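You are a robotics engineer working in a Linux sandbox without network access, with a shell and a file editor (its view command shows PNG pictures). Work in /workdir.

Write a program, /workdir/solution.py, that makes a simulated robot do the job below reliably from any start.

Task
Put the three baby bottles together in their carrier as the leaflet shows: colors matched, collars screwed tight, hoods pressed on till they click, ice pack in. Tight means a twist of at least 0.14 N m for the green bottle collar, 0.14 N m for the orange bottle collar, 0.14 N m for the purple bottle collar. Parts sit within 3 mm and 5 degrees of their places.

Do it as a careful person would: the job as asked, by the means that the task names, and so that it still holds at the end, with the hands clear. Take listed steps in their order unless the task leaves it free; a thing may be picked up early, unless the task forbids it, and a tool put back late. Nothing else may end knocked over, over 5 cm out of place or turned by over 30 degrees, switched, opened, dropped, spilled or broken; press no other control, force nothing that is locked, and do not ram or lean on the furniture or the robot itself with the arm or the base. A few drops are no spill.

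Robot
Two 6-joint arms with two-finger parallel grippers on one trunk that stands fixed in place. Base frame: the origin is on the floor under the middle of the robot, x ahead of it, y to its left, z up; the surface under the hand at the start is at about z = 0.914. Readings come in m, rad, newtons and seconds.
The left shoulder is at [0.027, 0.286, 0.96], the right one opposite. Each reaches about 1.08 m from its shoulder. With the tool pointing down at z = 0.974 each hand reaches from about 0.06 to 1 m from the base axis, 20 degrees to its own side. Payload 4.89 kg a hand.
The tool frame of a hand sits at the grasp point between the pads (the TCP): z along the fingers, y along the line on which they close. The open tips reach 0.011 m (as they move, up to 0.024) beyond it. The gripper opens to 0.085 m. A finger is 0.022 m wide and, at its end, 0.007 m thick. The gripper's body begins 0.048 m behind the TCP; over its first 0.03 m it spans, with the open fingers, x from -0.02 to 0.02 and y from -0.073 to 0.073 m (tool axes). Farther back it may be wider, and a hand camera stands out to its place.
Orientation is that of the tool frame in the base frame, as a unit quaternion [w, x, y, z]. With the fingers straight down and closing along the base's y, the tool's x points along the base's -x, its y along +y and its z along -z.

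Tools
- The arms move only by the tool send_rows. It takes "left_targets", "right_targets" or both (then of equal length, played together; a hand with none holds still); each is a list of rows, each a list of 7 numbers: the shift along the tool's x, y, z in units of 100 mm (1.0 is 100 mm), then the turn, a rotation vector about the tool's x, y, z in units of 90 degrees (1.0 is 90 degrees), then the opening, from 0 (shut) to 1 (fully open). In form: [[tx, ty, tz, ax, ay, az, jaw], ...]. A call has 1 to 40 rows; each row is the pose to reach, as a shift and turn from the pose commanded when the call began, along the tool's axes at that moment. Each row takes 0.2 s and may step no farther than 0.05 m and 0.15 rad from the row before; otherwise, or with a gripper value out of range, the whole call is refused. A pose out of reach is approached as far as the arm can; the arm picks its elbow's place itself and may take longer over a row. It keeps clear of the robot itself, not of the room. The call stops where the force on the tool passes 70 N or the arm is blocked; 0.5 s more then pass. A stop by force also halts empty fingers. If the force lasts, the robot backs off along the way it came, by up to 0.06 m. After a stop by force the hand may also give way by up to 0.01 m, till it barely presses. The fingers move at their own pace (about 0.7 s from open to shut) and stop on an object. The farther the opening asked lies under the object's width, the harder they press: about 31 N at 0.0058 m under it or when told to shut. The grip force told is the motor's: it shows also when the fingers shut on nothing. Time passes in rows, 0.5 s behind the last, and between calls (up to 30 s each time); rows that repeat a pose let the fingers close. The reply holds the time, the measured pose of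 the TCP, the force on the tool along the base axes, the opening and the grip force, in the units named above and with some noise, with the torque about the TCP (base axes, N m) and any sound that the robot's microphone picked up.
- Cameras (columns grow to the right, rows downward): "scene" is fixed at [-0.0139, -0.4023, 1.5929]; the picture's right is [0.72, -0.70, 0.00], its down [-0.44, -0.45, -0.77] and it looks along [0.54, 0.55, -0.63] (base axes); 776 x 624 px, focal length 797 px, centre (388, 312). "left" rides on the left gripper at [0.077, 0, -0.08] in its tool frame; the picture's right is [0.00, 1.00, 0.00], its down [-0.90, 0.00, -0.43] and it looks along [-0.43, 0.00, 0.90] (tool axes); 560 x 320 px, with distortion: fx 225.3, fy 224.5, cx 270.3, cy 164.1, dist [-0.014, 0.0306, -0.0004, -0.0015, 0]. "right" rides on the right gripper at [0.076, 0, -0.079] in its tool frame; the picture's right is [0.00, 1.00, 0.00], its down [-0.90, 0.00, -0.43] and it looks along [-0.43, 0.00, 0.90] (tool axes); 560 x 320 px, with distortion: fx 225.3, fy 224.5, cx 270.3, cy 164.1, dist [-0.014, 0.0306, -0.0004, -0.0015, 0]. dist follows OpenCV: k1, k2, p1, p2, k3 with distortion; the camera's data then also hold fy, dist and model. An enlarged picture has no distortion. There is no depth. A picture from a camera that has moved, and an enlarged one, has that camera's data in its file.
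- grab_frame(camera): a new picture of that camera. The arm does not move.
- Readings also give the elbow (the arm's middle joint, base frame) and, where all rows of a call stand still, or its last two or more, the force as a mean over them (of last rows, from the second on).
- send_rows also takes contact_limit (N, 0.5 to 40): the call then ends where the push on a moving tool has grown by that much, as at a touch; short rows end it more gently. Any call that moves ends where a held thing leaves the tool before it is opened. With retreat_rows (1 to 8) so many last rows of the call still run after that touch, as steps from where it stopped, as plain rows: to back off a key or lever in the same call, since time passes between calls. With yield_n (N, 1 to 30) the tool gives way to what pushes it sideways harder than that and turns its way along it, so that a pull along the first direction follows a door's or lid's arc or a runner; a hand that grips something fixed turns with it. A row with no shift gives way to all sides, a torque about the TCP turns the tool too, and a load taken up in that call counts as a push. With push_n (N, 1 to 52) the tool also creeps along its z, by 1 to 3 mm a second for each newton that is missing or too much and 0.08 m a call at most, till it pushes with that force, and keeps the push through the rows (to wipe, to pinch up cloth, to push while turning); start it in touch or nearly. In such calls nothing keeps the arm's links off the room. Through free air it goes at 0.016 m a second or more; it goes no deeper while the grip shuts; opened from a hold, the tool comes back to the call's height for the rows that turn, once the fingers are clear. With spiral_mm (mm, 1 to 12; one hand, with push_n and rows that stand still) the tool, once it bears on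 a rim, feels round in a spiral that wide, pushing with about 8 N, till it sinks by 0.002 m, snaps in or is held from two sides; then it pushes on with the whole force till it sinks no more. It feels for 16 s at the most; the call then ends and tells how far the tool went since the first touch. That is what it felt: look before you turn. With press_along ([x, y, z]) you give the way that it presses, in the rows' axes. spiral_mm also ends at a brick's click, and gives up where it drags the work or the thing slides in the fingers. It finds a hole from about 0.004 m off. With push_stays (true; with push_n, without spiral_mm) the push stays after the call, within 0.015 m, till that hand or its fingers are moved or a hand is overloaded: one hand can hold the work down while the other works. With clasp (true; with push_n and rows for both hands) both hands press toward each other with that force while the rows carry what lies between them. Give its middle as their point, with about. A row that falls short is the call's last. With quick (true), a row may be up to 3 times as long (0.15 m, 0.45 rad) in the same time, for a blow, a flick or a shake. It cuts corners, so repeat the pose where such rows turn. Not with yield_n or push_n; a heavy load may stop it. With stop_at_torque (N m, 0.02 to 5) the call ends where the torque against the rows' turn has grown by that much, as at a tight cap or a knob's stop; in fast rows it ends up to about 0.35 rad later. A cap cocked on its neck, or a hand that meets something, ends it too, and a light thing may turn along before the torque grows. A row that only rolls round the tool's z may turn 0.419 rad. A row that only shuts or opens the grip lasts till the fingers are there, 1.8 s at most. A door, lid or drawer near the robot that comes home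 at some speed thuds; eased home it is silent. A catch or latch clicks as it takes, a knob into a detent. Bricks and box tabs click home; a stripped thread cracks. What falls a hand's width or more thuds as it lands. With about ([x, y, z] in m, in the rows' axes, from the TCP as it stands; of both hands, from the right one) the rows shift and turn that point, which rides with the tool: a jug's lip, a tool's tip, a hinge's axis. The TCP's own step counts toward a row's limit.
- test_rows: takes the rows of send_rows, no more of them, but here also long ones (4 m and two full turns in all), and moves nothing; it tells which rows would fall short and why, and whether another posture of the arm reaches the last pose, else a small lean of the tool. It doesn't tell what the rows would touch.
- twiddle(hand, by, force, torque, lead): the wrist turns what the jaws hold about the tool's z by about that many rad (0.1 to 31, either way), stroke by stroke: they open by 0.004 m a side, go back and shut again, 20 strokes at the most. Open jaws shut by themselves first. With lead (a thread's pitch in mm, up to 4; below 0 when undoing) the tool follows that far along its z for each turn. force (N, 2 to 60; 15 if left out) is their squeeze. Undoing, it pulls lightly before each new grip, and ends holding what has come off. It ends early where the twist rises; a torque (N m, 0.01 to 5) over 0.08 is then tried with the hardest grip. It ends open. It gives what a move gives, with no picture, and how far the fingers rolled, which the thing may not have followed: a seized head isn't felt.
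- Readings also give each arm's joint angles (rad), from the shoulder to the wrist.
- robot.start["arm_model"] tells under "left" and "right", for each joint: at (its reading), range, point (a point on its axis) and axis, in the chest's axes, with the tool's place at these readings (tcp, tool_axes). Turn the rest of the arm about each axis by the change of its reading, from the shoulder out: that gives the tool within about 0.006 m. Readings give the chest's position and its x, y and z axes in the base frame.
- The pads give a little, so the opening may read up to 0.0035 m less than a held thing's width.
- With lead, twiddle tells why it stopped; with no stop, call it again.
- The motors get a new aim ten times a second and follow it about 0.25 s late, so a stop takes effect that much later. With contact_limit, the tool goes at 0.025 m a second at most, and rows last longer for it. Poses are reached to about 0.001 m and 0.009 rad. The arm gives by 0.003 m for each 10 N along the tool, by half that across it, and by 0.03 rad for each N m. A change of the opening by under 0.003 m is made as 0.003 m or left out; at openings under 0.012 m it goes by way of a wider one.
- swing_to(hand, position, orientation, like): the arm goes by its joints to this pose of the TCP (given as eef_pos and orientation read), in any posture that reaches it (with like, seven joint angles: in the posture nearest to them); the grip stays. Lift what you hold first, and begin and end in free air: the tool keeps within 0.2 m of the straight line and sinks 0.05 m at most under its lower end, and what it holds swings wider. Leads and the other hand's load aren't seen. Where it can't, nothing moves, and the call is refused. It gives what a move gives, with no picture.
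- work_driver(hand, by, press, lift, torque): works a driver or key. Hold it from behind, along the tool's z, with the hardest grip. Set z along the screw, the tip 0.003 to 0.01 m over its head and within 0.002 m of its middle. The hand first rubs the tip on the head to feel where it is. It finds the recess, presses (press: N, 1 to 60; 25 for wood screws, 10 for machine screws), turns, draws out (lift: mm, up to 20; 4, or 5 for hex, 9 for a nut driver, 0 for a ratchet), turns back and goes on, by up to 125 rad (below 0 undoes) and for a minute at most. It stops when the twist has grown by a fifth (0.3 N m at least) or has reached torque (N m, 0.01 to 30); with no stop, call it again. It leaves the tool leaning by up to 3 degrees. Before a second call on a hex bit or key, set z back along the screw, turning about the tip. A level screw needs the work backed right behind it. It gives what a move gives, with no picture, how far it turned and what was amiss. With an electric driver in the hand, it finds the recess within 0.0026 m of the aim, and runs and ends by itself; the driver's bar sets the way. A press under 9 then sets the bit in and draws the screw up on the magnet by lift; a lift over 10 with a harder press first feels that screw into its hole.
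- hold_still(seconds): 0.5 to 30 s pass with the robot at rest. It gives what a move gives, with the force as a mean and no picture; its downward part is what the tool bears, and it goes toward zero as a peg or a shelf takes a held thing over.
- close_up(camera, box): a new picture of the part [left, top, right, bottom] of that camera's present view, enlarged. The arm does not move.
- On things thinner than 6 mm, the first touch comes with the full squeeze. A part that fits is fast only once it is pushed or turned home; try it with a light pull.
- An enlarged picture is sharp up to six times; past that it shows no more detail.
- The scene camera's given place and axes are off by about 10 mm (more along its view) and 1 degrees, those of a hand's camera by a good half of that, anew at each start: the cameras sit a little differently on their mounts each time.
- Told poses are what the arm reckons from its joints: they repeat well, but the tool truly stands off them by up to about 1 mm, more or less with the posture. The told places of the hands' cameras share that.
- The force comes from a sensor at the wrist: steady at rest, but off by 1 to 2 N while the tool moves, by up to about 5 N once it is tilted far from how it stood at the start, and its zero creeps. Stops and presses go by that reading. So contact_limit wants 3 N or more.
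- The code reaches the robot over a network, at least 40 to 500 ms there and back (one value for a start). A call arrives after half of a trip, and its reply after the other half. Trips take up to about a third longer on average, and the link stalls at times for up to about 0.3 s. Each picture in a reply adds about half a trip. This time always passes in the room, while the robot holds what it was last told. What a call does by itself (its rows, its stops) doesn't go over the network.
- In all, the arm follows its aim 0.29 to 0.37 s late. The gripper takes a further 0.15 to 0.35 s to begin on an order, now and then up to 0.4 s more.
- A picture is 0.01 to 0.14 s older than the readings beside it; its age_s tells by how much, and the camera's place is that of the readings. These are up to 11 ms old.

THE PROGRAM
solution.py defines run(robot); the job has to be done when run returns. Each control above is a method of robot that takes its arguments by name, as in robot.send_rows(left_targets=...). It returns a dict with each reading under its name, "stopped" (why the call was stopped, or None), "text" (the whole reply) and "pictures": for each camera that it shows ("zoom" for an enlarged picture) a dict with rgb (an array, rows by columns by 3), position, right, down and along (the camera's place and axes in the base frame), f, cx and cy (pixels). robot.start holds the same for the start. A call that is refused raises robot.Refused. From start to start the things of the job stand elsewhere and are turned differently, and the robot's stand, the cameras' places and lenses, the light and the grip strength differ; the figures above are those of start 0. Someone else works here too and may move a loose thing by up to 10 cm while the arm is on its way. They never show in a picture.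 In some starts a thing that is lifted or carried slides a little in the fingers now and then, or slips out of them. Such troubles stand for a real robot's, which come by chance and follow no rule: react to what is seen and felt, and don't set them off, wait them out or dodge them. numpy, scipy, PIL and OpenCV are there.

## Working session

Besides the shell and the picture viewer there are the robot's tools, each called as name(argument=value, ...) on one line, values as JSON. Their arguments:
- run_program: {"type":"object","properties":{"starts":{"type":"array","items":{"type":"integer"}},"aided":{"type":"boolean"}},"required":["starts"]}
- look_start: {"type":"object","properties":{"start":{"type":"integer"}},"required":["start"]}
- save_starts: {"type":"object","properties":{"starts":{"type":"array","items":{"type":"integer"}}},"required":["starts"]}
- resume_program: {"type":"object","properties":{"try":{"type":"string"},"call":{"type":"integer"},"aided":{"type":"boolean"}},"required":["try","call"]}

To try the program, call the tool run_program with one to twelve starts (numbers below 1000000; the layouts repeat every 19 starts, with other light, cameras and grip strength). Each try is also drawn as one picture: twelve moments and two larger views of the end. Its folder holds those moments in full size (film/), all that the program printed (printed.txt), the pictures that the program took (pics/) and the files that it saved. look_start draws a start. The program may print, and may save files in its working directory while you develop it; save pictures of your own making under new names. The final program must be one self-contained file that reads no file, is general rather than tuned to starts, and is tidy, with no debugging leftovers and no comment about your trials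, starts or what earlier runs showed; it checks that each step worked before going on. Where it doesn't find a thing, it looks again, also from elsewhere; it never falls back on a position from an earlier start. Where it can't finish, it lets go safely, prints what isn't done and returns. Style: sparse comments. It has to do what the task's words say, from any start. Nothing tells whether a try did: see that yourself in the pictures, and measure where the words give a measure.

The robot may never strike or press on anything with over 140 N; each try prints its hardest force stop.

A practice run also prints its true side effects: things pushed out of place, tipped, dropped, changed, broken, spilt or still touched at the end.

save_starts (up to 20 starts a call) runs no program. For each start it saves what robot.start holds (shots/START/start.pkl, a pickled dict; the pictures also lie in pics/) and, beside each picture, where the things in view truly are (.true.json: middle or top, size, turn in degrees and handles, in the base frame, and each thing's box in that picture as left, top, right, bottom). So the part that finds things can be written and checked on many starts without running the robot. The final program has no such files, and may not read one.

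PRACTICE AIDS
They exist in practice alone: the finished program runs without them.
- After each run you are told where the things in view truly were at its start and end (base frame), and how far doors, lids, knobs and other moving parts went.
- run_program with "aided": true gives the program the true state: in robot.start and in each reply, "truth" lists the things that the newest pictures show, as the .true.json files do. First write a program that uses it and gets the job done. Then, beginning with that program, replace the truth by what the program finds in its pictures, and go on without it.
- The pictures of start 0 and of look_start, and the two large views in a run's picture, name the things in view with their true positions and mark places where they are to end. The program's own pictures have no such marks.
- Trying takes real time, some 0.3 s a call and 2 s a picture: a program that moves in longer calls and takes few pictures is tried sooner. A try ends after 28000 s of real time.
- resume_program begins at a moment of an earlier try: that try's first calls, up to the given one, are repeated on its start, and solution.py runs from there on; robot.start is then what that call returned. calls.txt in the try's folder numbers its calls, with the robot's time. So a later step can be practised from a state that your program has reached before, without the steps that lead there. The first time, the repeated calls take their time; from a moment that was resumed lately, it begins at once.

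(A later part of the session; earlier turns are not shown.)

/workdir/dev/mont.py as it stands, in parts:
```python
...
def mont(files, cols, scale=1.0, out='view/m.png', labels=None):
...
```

View /workdir/view/a.png

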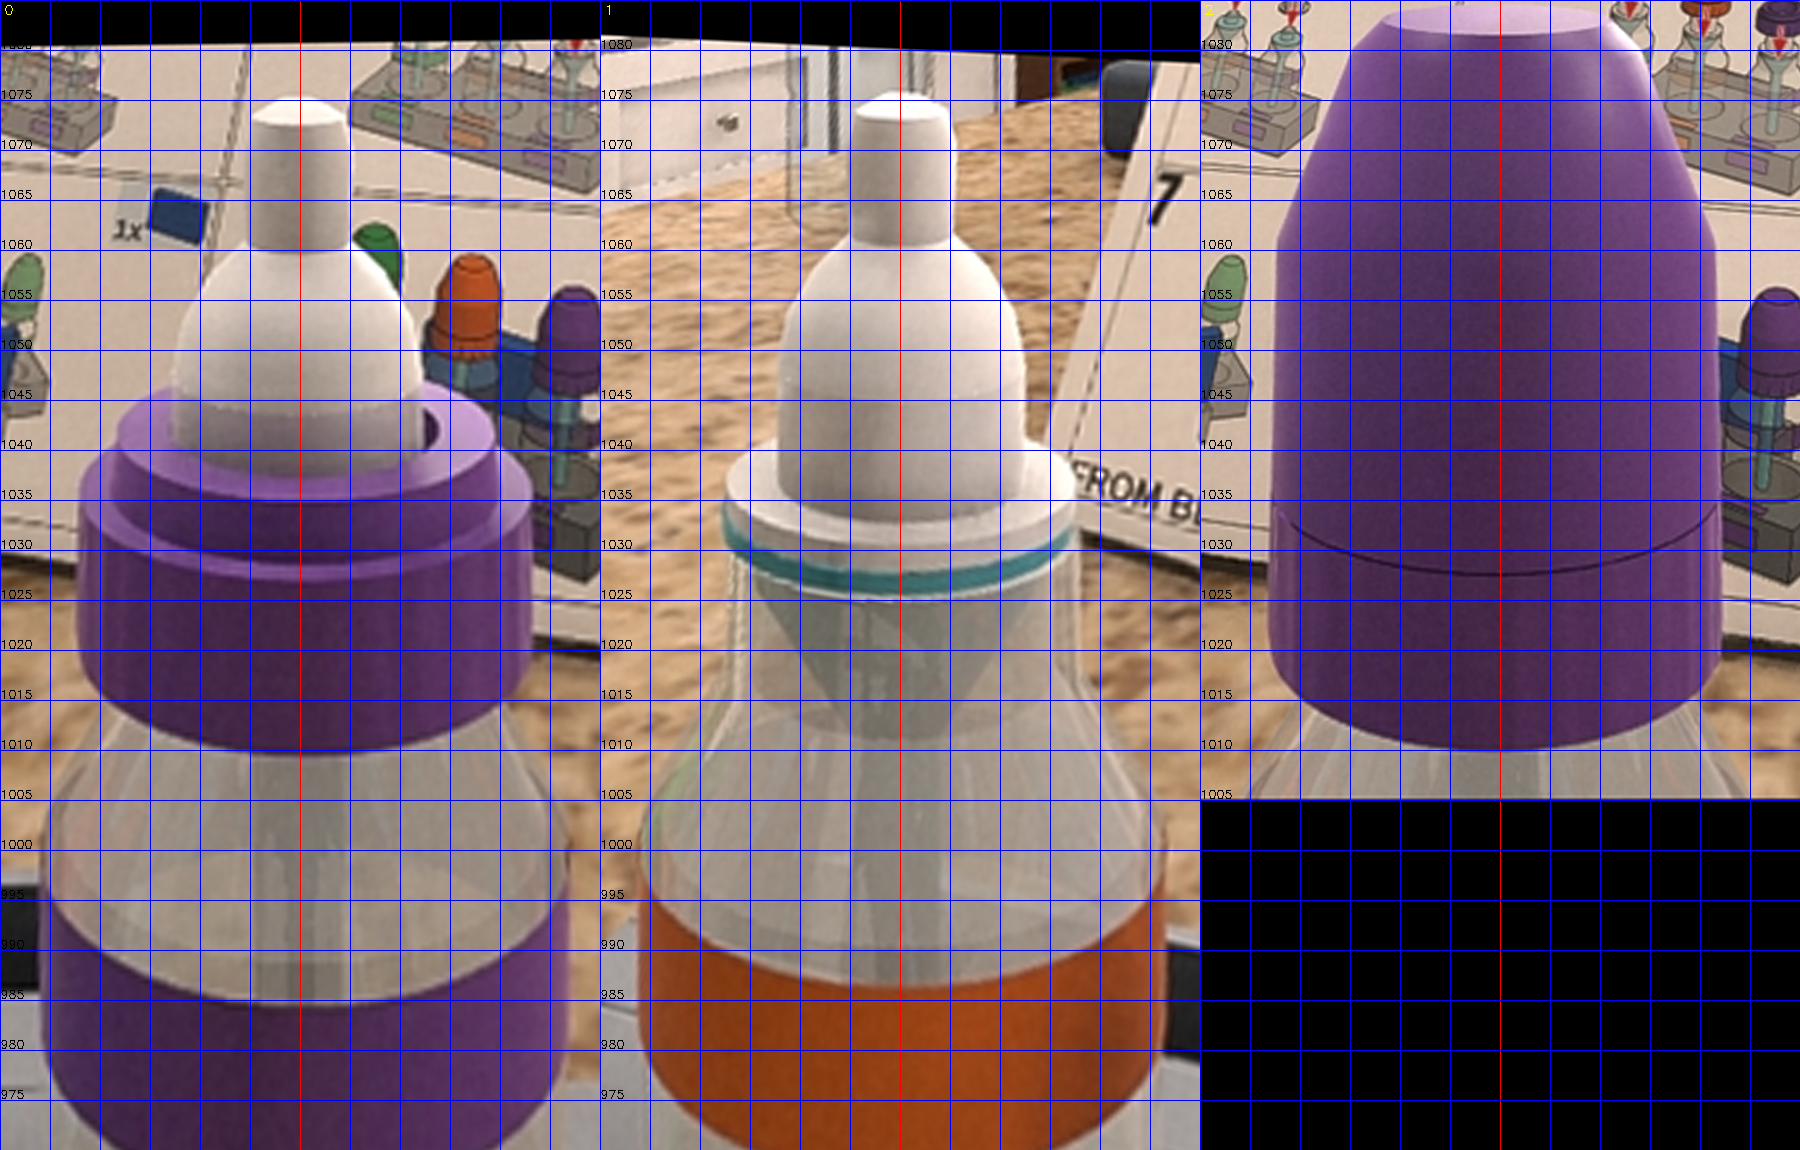

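```bash
cd /workdir; ls; ls dev runs; cat dev/lib0.py; cat dev/cam.py; cat dev/kin.py
```

```text
dev
pics
runs
shots
solution.py
start0
view
dev:
cam.py
e1.py
e2.py
e3.py
e4.py
e5.py
e6.py
e7.py
kin.py
lib0.py
mont.py
t_cal.py
t_geo.py
t_geo2.py
t_geo3.py
t_kin.py
t_kin2.py

runs:
002_start8
003_start8
004_start8
005_start8
006_start8
007_start8
008_start8
009_start8
010_start8
011_start8
012_start8
import numpy as np, cv2, pickle, time
from scipy.spatial.transform import Rotation as Rot
DOWN = np.diag([-1.0, 1.0, -1.0])
def down(yaw=0.0, pitch=0.0, roll=0.0):
    return Rot.from_euler('z', yaw).as_matrix() @ DOWN @ Rot.from_rotvec([roll, pitch, 0]).as_matrix()
class Bot:
    def __init__(s, robot):
        s.r = robot; s.last = robot.start; s.jaw = {h: min(1, robot.start[h+'_finger_gap']/0.085) for h in ('left','right')}
        s.truth = robot.start.get('truth'); s.log=[]
    def pose(s, h):
        w,x,y,z = s.last[h+'_orientation']
        return np.array(s.last[h+'_eef_pos']), Rot.from_quat([x,y,z,w]).as_matrix()
    def call(s, name, **k):
        r = getattr(s.r, name)(**k)
        if 'left_eef_pos' in r: s.last = r
        if r.get('truth'): s.truth = r['truth']
        return r
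    def show(s, tag, h):
        r=s.last
        skip=('left_','right_','chest','t:','left joints','right joints')
        extra=[l for l in r['text'].split('\n') if not l.startswith(skip)]
        print(tag, 't',r['t'], h, r[h+'_eef_pos'], r[h+'_orientation'], 'F', r.get(h+'_mean force', r[h+'_ft_force']), 'T', r[h+'_wrist_torque'], 'gap', r[h+'_finger_gap'], r[h+'_grasp_force'], r['stopped'], extra)
    def move(s, h, p=None, R=None, step=0.04, turn=0.13, gap=None, hold=0, **k):
        if gap is not None: s.jaw[h] = min(1, gap/0.085)
        while True:
            p0, R0 = s.pose(h)
            p1 = p0 if p is None else np.array(p, float); R1 = R0 if R is None else R
            d = R0.T @ (p1-p0); w = Rot.from_matrix(R0.T @ R1).as_rotvec()
            n = int(max(1, np.ceil(np.linalg.norm(d)/step), np.ceil(np.linalg.norm(w)/turn)))
            rows = [[*(d*i/n/0.1), *(w*i/n/(np.pi/2)), s.jaw[h]] for i in range(1, n+1)]
            rows += [rows[-1]]*hold
            r = s.call('send_rows', **{h+'_targets': np.array(rows[:40]).tolist()}, **k)
            if len(rows) <= 40 or r['stopped']: return r
    def rel(s,h,d,**k):
        return s.move(h, s.pose(h)[0]+np.array(d), **k)
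    def grip(s, h, gap):
        s.jaw[h] = min(1, gap/0.085)
        return s.call('send_rows', **{h+'_targets': [[0,0,0,0,0,0,s.jaw[h]]]*2})
    def snap(s, cam, tag=''):
        p = s.call('grab_frame', camera=cam)['pictures'][cam]
        s.log.append((tag, cam, p, s.pose(cam) if cam!='scene' else None, s.truth)); return p
    def zoom(s, cam, P, half, tag=''):
        if cam=='scene':
            c=pickle.load(open('/workdir/shots/8/start.pkl','rb'))['pictures']['scene']; o=c['position']; A=np.array([c['right'],c['down'],c['along']]); f=c['f']; cx,cy=c['cx'],c['cy']; W,H=776,624
        else:
            p,R=s.pose(cam); o=p+R@[0.077,0,-0.08]; A=np.array([[0,1,0],[-.903,0,-.43],[-.43,0,.903]])@R.T; f=225.3; cx,cy=270.3,164.1; W,H=560,320
        q=A@(np.array(P)-o); u,v=cx+f*q[0]/q[2], cy+f*q[1]/q[2]; hh=f*half/q[2]; hw=hh*W/H
        box=[int(max(0,u-hw)),int(max(0,v-hh)),int(min(W,u+hw)),int(min(H,v+hh))]
        try: pic=s.call('close_up', camera=cam, box=box)['pictures']['zoom']
        except s.r.Refused as e: print('refused',e,box); return
        s.log.append((tag, cam, pic, s.pose(cam) if cam!='scene' else None, s.truth)); return pic
    def things(s, name): return [t for t in s.truth if name in t['name']]
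    def save(s, name='log.pkl'): pickle.dump(s.log, open(name,'wb'))
import numpy as np, cv2
from scipy.spatial.transform import Rotation as Rot
from scipy.optimize import least_squares
class View:
    def __init__(s, pic, mount=None, off=0.5):
        s.rgb=pic['rgb']; s.h,s.w=s.rgb.shape[:2]
        u,_,vt=np.linalg.svd(np.array([pic['right'],pic['down'],pic['along']],float))
        s.A0=u@vt; s.o0=np.array(pic['position'],float)
        s.f=np.array([pic['f'],pic.get('fy',pic['f'])]); s.c=np.array([pic['cx'],pic['cy']])-off
        s.dist=np.array(pic.get('dist',np.zeros(5)),float)
        s.mount(np.zeros(6) if mount is None else mount)
    def mount(s,m):
        s.o=s.o0+m[:3]@s.A0; s.A=Rot.from_rotvec(m[3:6]).as_matrix()@s.A0; s.k=1+(m[6] if len(m)>6 else 0)
    def bend(s,n):
        k1,k2,p1,p2,k3=s.dist; x,y=n[...,0],n[...,1]; r=x*x+y*y; g=1+r*(k1+r*(k2+r*k3))
        return np.stack([x*g+2*p1*x*y+p2*(r+2*x*x), y*g+p1*(r+2*y*y)+2*p2*x*y],-1)
    def px(s,P):
        q=(np.asarray(P)-s.o)@s.A.T
        n=q[...,:2]/np.maximum(q[...,2:],1e-3)
        return s.bend(n)*s.f*s.k+s.c
    def ray(s,uv):
        d=(np.asarray(uv,float)-s.c)/s.f/s.k; n=d.copy()
        for _ in range(8): n=n-0.8*(s.bend(n)-d)
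        return np.concatenate([n,np.ones_like(n[...,:1])],-1)@s.A
    def at(s,uv,z):
        r=s.ray(uv); return s.o+r*((z-s.o[2])/r[...,2:])
    def ortho(s,x0,y0,nx,ny,res,z,img=None):
        X,Y=np.meshgrid(x0+res*np.arange(nx),y0+res*np.arange(ny))
        uv=s.px(np.stack([X,Y,np.full_like(X,z)],-1)).astype(np.float32)
        ok=(uv[...,0]>1)&(uv[...,0]<s.w-2)&(uv[...,1]>1)&(uv[...,1]<s.h-2)
        return cv2.remap(s.rgb if img is None else img,uv[...,0],uv[...,1],cv2.INTER_LINEAR),ok
import numpy as np
from scipy.spatial.transform import Rotation as Rot
def spin(a, t):
    K = np.array([[0, -a[2], a[1]], [a[2], 0, -a[0]], [-a[1], a[0], 0]])
    return np.eye(3) + np.sin(t) * K + (1 - np.cos(t)) * K @ K
class Chain:
    def __init__(s, start, side):
        m = start['arm_model'][side]; C = np.array(start['chest axes']); o = np.array(start['chest position'])
        s.use=[0,1,3,4,5,6]
        s.q0 = np.array(m['at'])[s.use]; s.lim = np.array(m['range'])[s.use]
        s.pt = np.array(m['point'])[s.use] @ C + o; s.ax = np.array(m['axis'])[s.use] @ C
        s.ax/=np.linalg.norm(s.ax,axis=1)[:,None]
        s.tcp = np.array(m['tcp']) @ C + o; s.R = Rot.from_matrix((np.array(m['tool_axes']) @ C).T).as_matrix()
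    def fk(s, q):
        R, t, P, A = np.eye(3), np.zeros(3), [], []
        for p, a, d in zip(s.pt, s.ax, q - s.q0):
            P.append(R @ p + t); A.append(R @ a)
            R = R @ spin(a, d); t = P[-1] - R @ p
        return R @ s.tcp + t, R @ s.R, np.array(P), np.array(A)
    def ik(s, p, R, q, n=40):
        q = np.array(q, float)
        for _ in range(n):
            p1, R1, P, A = s.fk(q)
            e = np.r_[p - p1, 0.3*Rot.from_matrix(R @ R1.T).as_rotvec()]
            if np.abs(e).max() < 3e-4:
                return q
            J = np.c_[np.cross(A, p1 - P), 0.3*A].T
            d = J.T @ np.linalg.solve(J @ J.T + 1e-5 * np.eye(6), e)
            q = q + d * min(1, 0.5 / np.abs(d).max())
        return None
DOWN = np.diag([-1.0, 1.0, -1.0])
def down(yaw=0.0, pitch=0.0): return Rot.from_euler('z', yaw).as_matrix() @ DOWN @ Rot.from_rotvec([0, pitch, 0]).as_matrix()
def level(yaw, dip): return down(yaw+np.pi, np.pi/2-dip)
```

```bash
cd /workdir; cat dev/t_cal.py; cat dev/mont.py; cat dev/t_kin.py | head -40; cat dev/e7.py
```

```text
import sys,pickle,time; sys.path.insert(0,'dev')
from cam import *
L=pickle.load(open('runs/004_start8/log.pkl','rb'))
def matches(V,z,reach,centre):
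    res=0.001; n=500; x0,y0=centre[0]-0.25,centre[1]-0.25
    M=[]
    for v in V:
        g=cv2.cvtColor(v.rgb,cv2.COLOR_RGB2GRAY).astype(np.float32)
        o,ok=v.ortho(x0,y0,n,n,res,z,g)
        o=cv2.GaussianBlur(o,(0,0),1.0)-cv2.GaussianBlur(o,(0,0),5)
        M.append((o,cv2.erode(ok.astype(np.uint8),np.ones((41,41)))>0))
    out=[];h=16
    for i in range(len(V)):
        for j in range(i+1,len(V)):
            for r in range(h+reach,n-h-reach,28):
                for c in range(h+reach,n-h-reach,28):
                    if not(M[i][1][r,c] and M[j][1][r,c]): continue
                    s=cv2.matchTemplate(M[j][0][r-h-reach:r+h+reach+1,c-h-reach:c+h+reach+1],M[i][0][r-h:r+h+1,c-h:c+h+1],cv2.TM_CCOEFF_NORMED)
                    _,m,_,(a,b)=cv2.minMaxLoc(s)
                    if m<0.7 or min(a,b)==0 or max(a,b)==2*reach: continue
                    da=(s[b,a+1]-s[b,a-1])/(2*(2*m-s[b,a+1]-s[b,a-1])); db=(s[b+1,a]-s[b-1,a])/(2*(2*m-s[b+1,a]-s[b-1,a]))
                    P=np.array([x0+c*res,y0+r*res,z]); Q=P+res*np.array([a+da-reach,b+db-reach,0])
                    out.append((i,j,*V[i].px(P),*V[j].px(Q)))
    return np.array(out)
def calibrate(V,centre,nf=6):
    x=np.zeros(nf+1); x[-1]=0.914
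    for reach,sc in ((20,0.001),(5,0.0004)):
        m=matches(V,x[-1],reach,centre)
        def f(x):
            P=np.zeros((len(m),3));Q=P.copy()
            for k,v in enumerate(V):
                v.mount(x[:-1]); a=m[:,0]==k; b=m[:,1]==k
                P[a]=v.at(m[a,2:4],x[-1]); Q[b]=v.at(m[b,4:6],x[-1])
            return np.r_[(P-Q)[:,:2].ravel(),(x[-1]-0.914)*0.2]
        r=least_squares(f,x,loss='cauchy',f_scale=sc,x_scale=0.01,bounds=(np.r_[-0.04*np.ones(nf),0.908],np.r_[0.04*np.ones(nf),0.92])); x=r.x; e=np.linalg.norm(f(x)[:-1].reshape(-1,2),axis=1)
    print(len(m),np.round(x[:3]*1e3,2),np.round(np.degrees(x[3:6]),3),np.round(x[6:],4),'med',np.median(e)*1e3,(e<0.001).mean())
    return x
if __name__=='__main__':
  for h,c in (('left',(0.48,0.2)),('right',(0.48,-0.1))):
    for idx in (range(8),[0,1,2],[0,1,2,4],[1,2,5,6],[0,1,2,3,7]):
      for nf in (6,):
        V=[View(l[2]) for l in L if l[0]=='cal' and l[1]==h]; V=[V[i] for i in idx]
        t=time.time(); print(h,list(idx),nf,end=' '); calibrate(V,c,nf)
  # zoom against raw
  for a,b in ((10,11),(27,28),(30,31),(16,17)):
    z,r=View(L[a][2]),View(L[b][2])
    U,Vv=np.meshgrid(np.arange(z.w),np.arange(z.h)); uv=r.px(z.o+z.ray(np.stack([U,Vv],-1))).astype(np.float32)
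    w=cv2.remap(r.rgb,uv[...,0],uv[...,1],cv2.INTER_CUBIC)
    g=lambda i:cv2.GaussianBlur(cv2.cvtColor(i,cv2.COLOR_RGB2GRAY).astype(np.float32),(0,0),2)
    W=np.eye(2,3,dtype=np.float32); _,W=cv2.findTransformECC(g(z.rgb),g(w),W,cv2.MOTION_AFFINE)
    print(z.f/r.f,W[:,:2].ravel(),(W@[280,160,1]-[280,160])/(z.f/r.f), z.o-r.o)
import sys, numpy as np, cv2
def mont(files, cols, scale=1.0, out='view/m.png', labels=None):
    ims=[cv2.imread(f) if isinstance(f,str) else f for f in files]
    ims=[cv2.resize(i,None,fx=scale,fy=scale,interpolation=cv2.INTER_AREA if scale<1 else cv2.INTER_CUBIC) for i in ims]
    h=max(i.shape[0] for i in ims); w=max(i.shape[1] for i in ims)
    rows=(len(ims)+cols-1)//cols
    M=np.zeros((rows*h,cols*w,3),np.uint8)
    for k,i in enumerate(ims):
        r,c=divmod(k,cols); M[r*h:r*h+i.shape[0],c*w:c*w+i.shape[1]]=i
        lab=labels[k] if labels else (files[k].split('/')[-1] if isinstance(files[k],str) else str(k))
        cv2.putText(M,str(lab),(c*w+4,r*h+14),0,0.45,(0,255,255),1)
    cv2.imwrite(out,M)
if __name__=='__main__':
    mont(sys.argv[4:],int(sys.argv[2]),float(sys.argv[3]),sys.argv[1])
import sys,pickle,json; sys.path.insert(0,'dev')
from kin import *
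np.set_printoptions(precision=2,suppress=True,linewidth=200)
def truth(s):
    seen={}
    for c in ['scene','left','right']:
        for t in json.load(open(f'shots/{s}/pics/000_{c}.true.json'))['things']: seen[(t['name'],tuple(t['centre']))]=t
    return list(seen.values())
if __name__=='__main__':
  print(level(0,0.1))
  for s in range(19):
    st=pickle.load(open(f'shots/{s}/start.pkl','rb')); T=truth(s); K={h:Chain(st,h) for h in ('left','right')}
    car=[t for t in T if 'carrier' in t['name']][0]; cy=np.radians(car['yaw']); ex=np.array([np.cos(cy),np.sin(cy),0]); ey=np.array([-ex[1],ex[0],0])
    ice=[t for t in T if 'ice' in t['name']][0]
    W=[np.array(car['centre'])+ex*0.078*k-ey*0.016 for k in (-1,0,1)]
    print(s,car['centre'][:2],car['yaw'],'ice',ice['centre'][:2],'R over green',[ (lambda q: None if q is None else round(float(q[2]),2))(K['right'].ik(np.r_[W[0][:2],z],down(),K['right'].q0)) for z in (1.045,1.11)],end=' ')
    for k in (0,2):
      for dip in (0.1,):
        R=level(cy+np.pi/2,dip); p=np.r_[W[k][:2],0.98]-0.008*R[:,2]
        q=K['right'].ik(p,R,[1.0,0.3,1.5,3.3,-0.5,0])
        print('|',None if q is None else q,end=' ')
    print()
def run(robot):
    b=Bot(robot); rad=np.radians; b.last=b.call('hold_still',seconds=0.5); b.jaw['left']=0
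    def tr(n='collar'): 
        b.snap('right'); print('   ',[(t['name'][:8]+t['name'][-3:],t['centre'][2],t['yaw'],t['tilt']) for t in b.truth if (abs(t['centre'][1]-0.076)<0.01 and 'purple' in t['name'])])
    def st(tag):
        r=b.last
        print(tag,'t',r['t'],'q6',r['right_joint angles'][6],'TR',r['right_wrist_torque'][2],'TL',r['left_wrist_torque'][2],r['right_finger_gap'],(r['stopped'] or '')[:150],[l for l in r['text'].split('\n') if not l.startswith(('left_','right_','chest','t:','left j','right j'))])
    p0=b.pose('right')[0]
    def turn(a,n,**k):
        b.call('send_rows',right_targets=[[0,0,0,0,0,a*i/n/(np.pi/2),0] for i in range(1,n+1)],**k); st(f'turn {a} {k}')
    b.move('right',p0,down(rad(30)))
    r=b.call('twiddle',hand='right',by=6,force=15,torque=0.2,lead=3); st('tw'); print(list(r)); tr()
    b.grip('right',0); st('shut'); tr()
    for i in range(7): turn(-0.012,1)
    tr()
    b.grip('right',0.056); b.grip('right',0); st('shut')
    for i in range(22):
        turn(0.012,1)
        if i%5==4: tr()
    for i in range(4): turn(0.1,2); tr()
    b.grip('right',0.06); b.grip('left',0.062); tr()
    b.rel('right',[0,0,0.09]); R=b.pose('left')[1]; b.rel('left',-0.07*R[:,2])
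    b.move('right',[0.48,-0.1,1.14],down(rad(13)),gap=0); b.move('right',[0.51,-0.02,0.955]); b.rel('right',[0,0.09,0],step=0.004,contact_limit=25); b.show('carrier','right')
    b.snap('left'); print(b.things('carrier'))
```

View /workdir/start0/pics/000_scene.png

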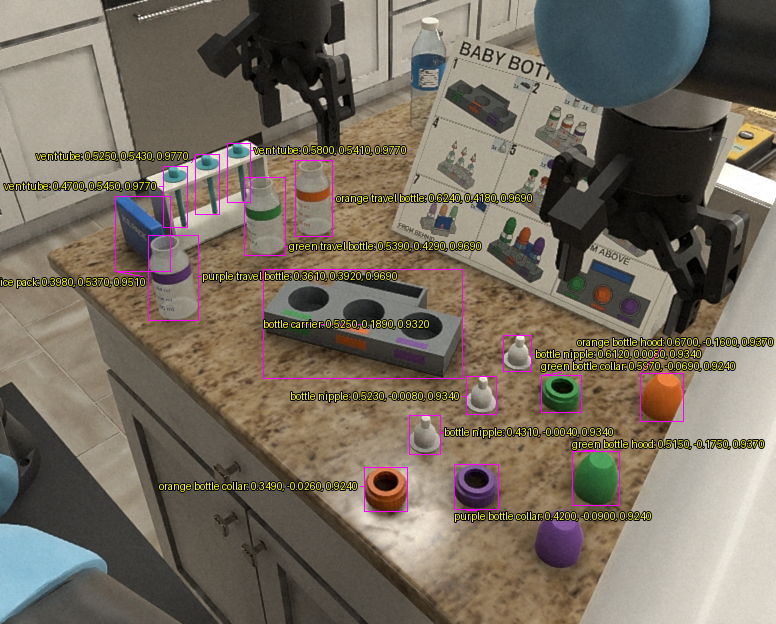

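```bash
cd /workdir; cat dev/e2.py; cat dev/e3.py; python -c "
import pickle,sys; sys.path.insert(0,'dev')
from mont import *
L=pickle.load(open('runs/004_start8/log.pkl','rb'))
print([(i,l[0],l[1]) for i,l in enumerate(L)])
mont([L[i][2]['rgb'][...,::-1].copy() for i in list(range(8))+[19,20,21,22]],3,1.0,'view/m.png')
"
```

```text
def run(robot):
    b=Bot(robot); T=list(b.truth); rad=np.radians
    get=lambda n:[np.array(t['centre']) for t in T if n in t['name']]
    car=[t for t in T if 'carrier' in t['name']][0]; cy=rad(car['yaw']); ex=np.array([np.cos(cy),np.sin(cy),0]); ey=np.array([-ex[1],ex[0],0])
    well={c:np.array(car['centre'])+ex*0.078*k-ey*0.016 for c,k in (('green',-1),('orange',0),('purple',1))}
    yaw0=cy+np.pi/2
    at=lambda p,z:np.array([p[0],p[1],z])
    def tr(n): 
        b.snap('scene'); print([(t['name'],t['centre'],t['yaw'],t['tilt'],t['foot_top_z']) for t in b.things(n)])
    def pick(h,p,z,R,opening,up,tag):
        b.move(h,at(p,up),R,gap=opening); b.move(h,at(p,z+0.03),R); b.move(h,at(p,z),R,step=0.02,hold=1); b.show('at',h)
        b.grip(h,0); b.show('grip '+tag,h); b.snap(h,'held '+tag)
        b.move(h,at(p,up),R,step=0.025); b.show('up',h)
    def place(h,p,z0,z1,R,up,tag,opening):
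        b.move(h,at(p,up),R); b.move(h,at(p,z0),R,hold=1); b.move(h,at(p,z0),R,hold=1); b.show('over',h); b.snap(h,'over '+tag)
        b.move(h,at(p,z1),R,step=0.004,contact_limit=6); b.show('down '+tag,h)
        if opening:
            b.grip(h,opening); b.show('open',h)
            b.move(h,at(p,up),R); b.snap(h,'after '+tag)
    b.move('right',[0.40,-0.35,1.25],down())
    for c in ('green','orange','purple'):
        pick('left',get(c+' travel')[0],0.995,down(rad(0)),0.075,1.14,'bottle')
        place('left',well[c],1.04,0.99,down(yaw0),1.14,'bottle',0.064)
    tr('travel')
    for c,v in zip(('green','orange','purple'),get('vent')):
        pick('left',v,1.0165+0.024,down(rad(0)),0.04,1.16,'vent')
        place('left',well[c],1.075,1.045,down(yaw0),1.16,'vent',0.04)
    tr('vent')
    b.move('left',[0.40,0.42,1.25],down())
    for c,v in zip(('green','orange','purple'),get('nipple')):
        pick('right',v,0.918+0.024,down(rad(0)),0.05,1.13,'nipple')
        place('right',well[c],1.075,1.045,down(yaw0),1.13,'nipple',0.05)
    tr('nipple')
    c='purple'
    pick('right',get(c+' bottle collar')[0],0.916+0.021,down(rad(0)),0.06,1.13,'collar')
    place('right',well[c],1.075,1.03,down(yaw0),1.13,'collar',None)
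    tr('')
    b.save()
def run(robot):
    b=Bot(robot); rad=np.radians; b.last=b.call('hold_still',seconds=0.5); b.jaw['right']=0
    def tr(): 
        b.snap('right'); print('   ',[(t['name'][:8]+t['name'][-3:],t['centre'],t['yaw'],t['tilt'],t['foot_top_z'][0]) for t in b.truth if abs(t['centre'][1]-0.076)<0.01 or 'carrier' in t['name']])
    tr(); b.show('start','right')
    def turn(a,n,**k):
        r=b.call('send_rows',right_targets=[[0,0,0,0,0,a*i/n/(np.pi/2),0] for i in list(range(1,n+1))+[n]],**k); b.show(f'turn {a} {k}','right'); tr()
    turn(-0.8,6,push_n=3)
    turn(0.8,6,push_n=3)
    turn(0.8,6,push_n=3)
    r=b.call('twiddle',hand='right',by=3,force=15,torque=0.1,lead=3); b.show('tw','right'); print(r['text']); tr()
    b.grip('right',0)
    turn(0.8,6,push_n=15)
    turn(0.8,6,push_n=30)
[(0, 'cal', 'left'), (1, 'cal', 'left'), (2, 'cal', 'left'), (3, 'cal', 'left'), (4, 'cal', 'left'), (5, 'cal', 'left'), (6, 'cal', 'left'), (7, 'cal', 'left'), (8, 'carrier', 'left'), (9, 'carrier', 'left'), (10, 'purple travel', 'left'), (11, 'purple travel', 'left'), (12, 'purple travel', 'left'), (13, 'vent', 'left'), (14, 'vent', 'left'), (15, 'vent', 'left'), (16, 'ice', 'left'), (17, 'ice', 'left'), (18, 'ice', 'left'), (19, 'cal', 'right'), (20, 'cal', 'right'), (21, 'cal', 'right'), (22, 'cal', 'right'), (23, 'cal', 'right'), (24, 'cal', 'right'), (25, 'cal', 'right'), (26, 'cal', 'right'), (27, 'nipple', 'right'), (28, 'nipple', 'right'), (29, 'nipple', 'right'), (30, 'orange bottle collar', 'right'), (31, 'orange bottle collar', 'right'), (32, 'orange bottle collar', 'right'), (33, 'green bottle hood', 'right'), (34, 'green bottle hood', 'right'), (35, 'green bottle hood', 'right')]
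```

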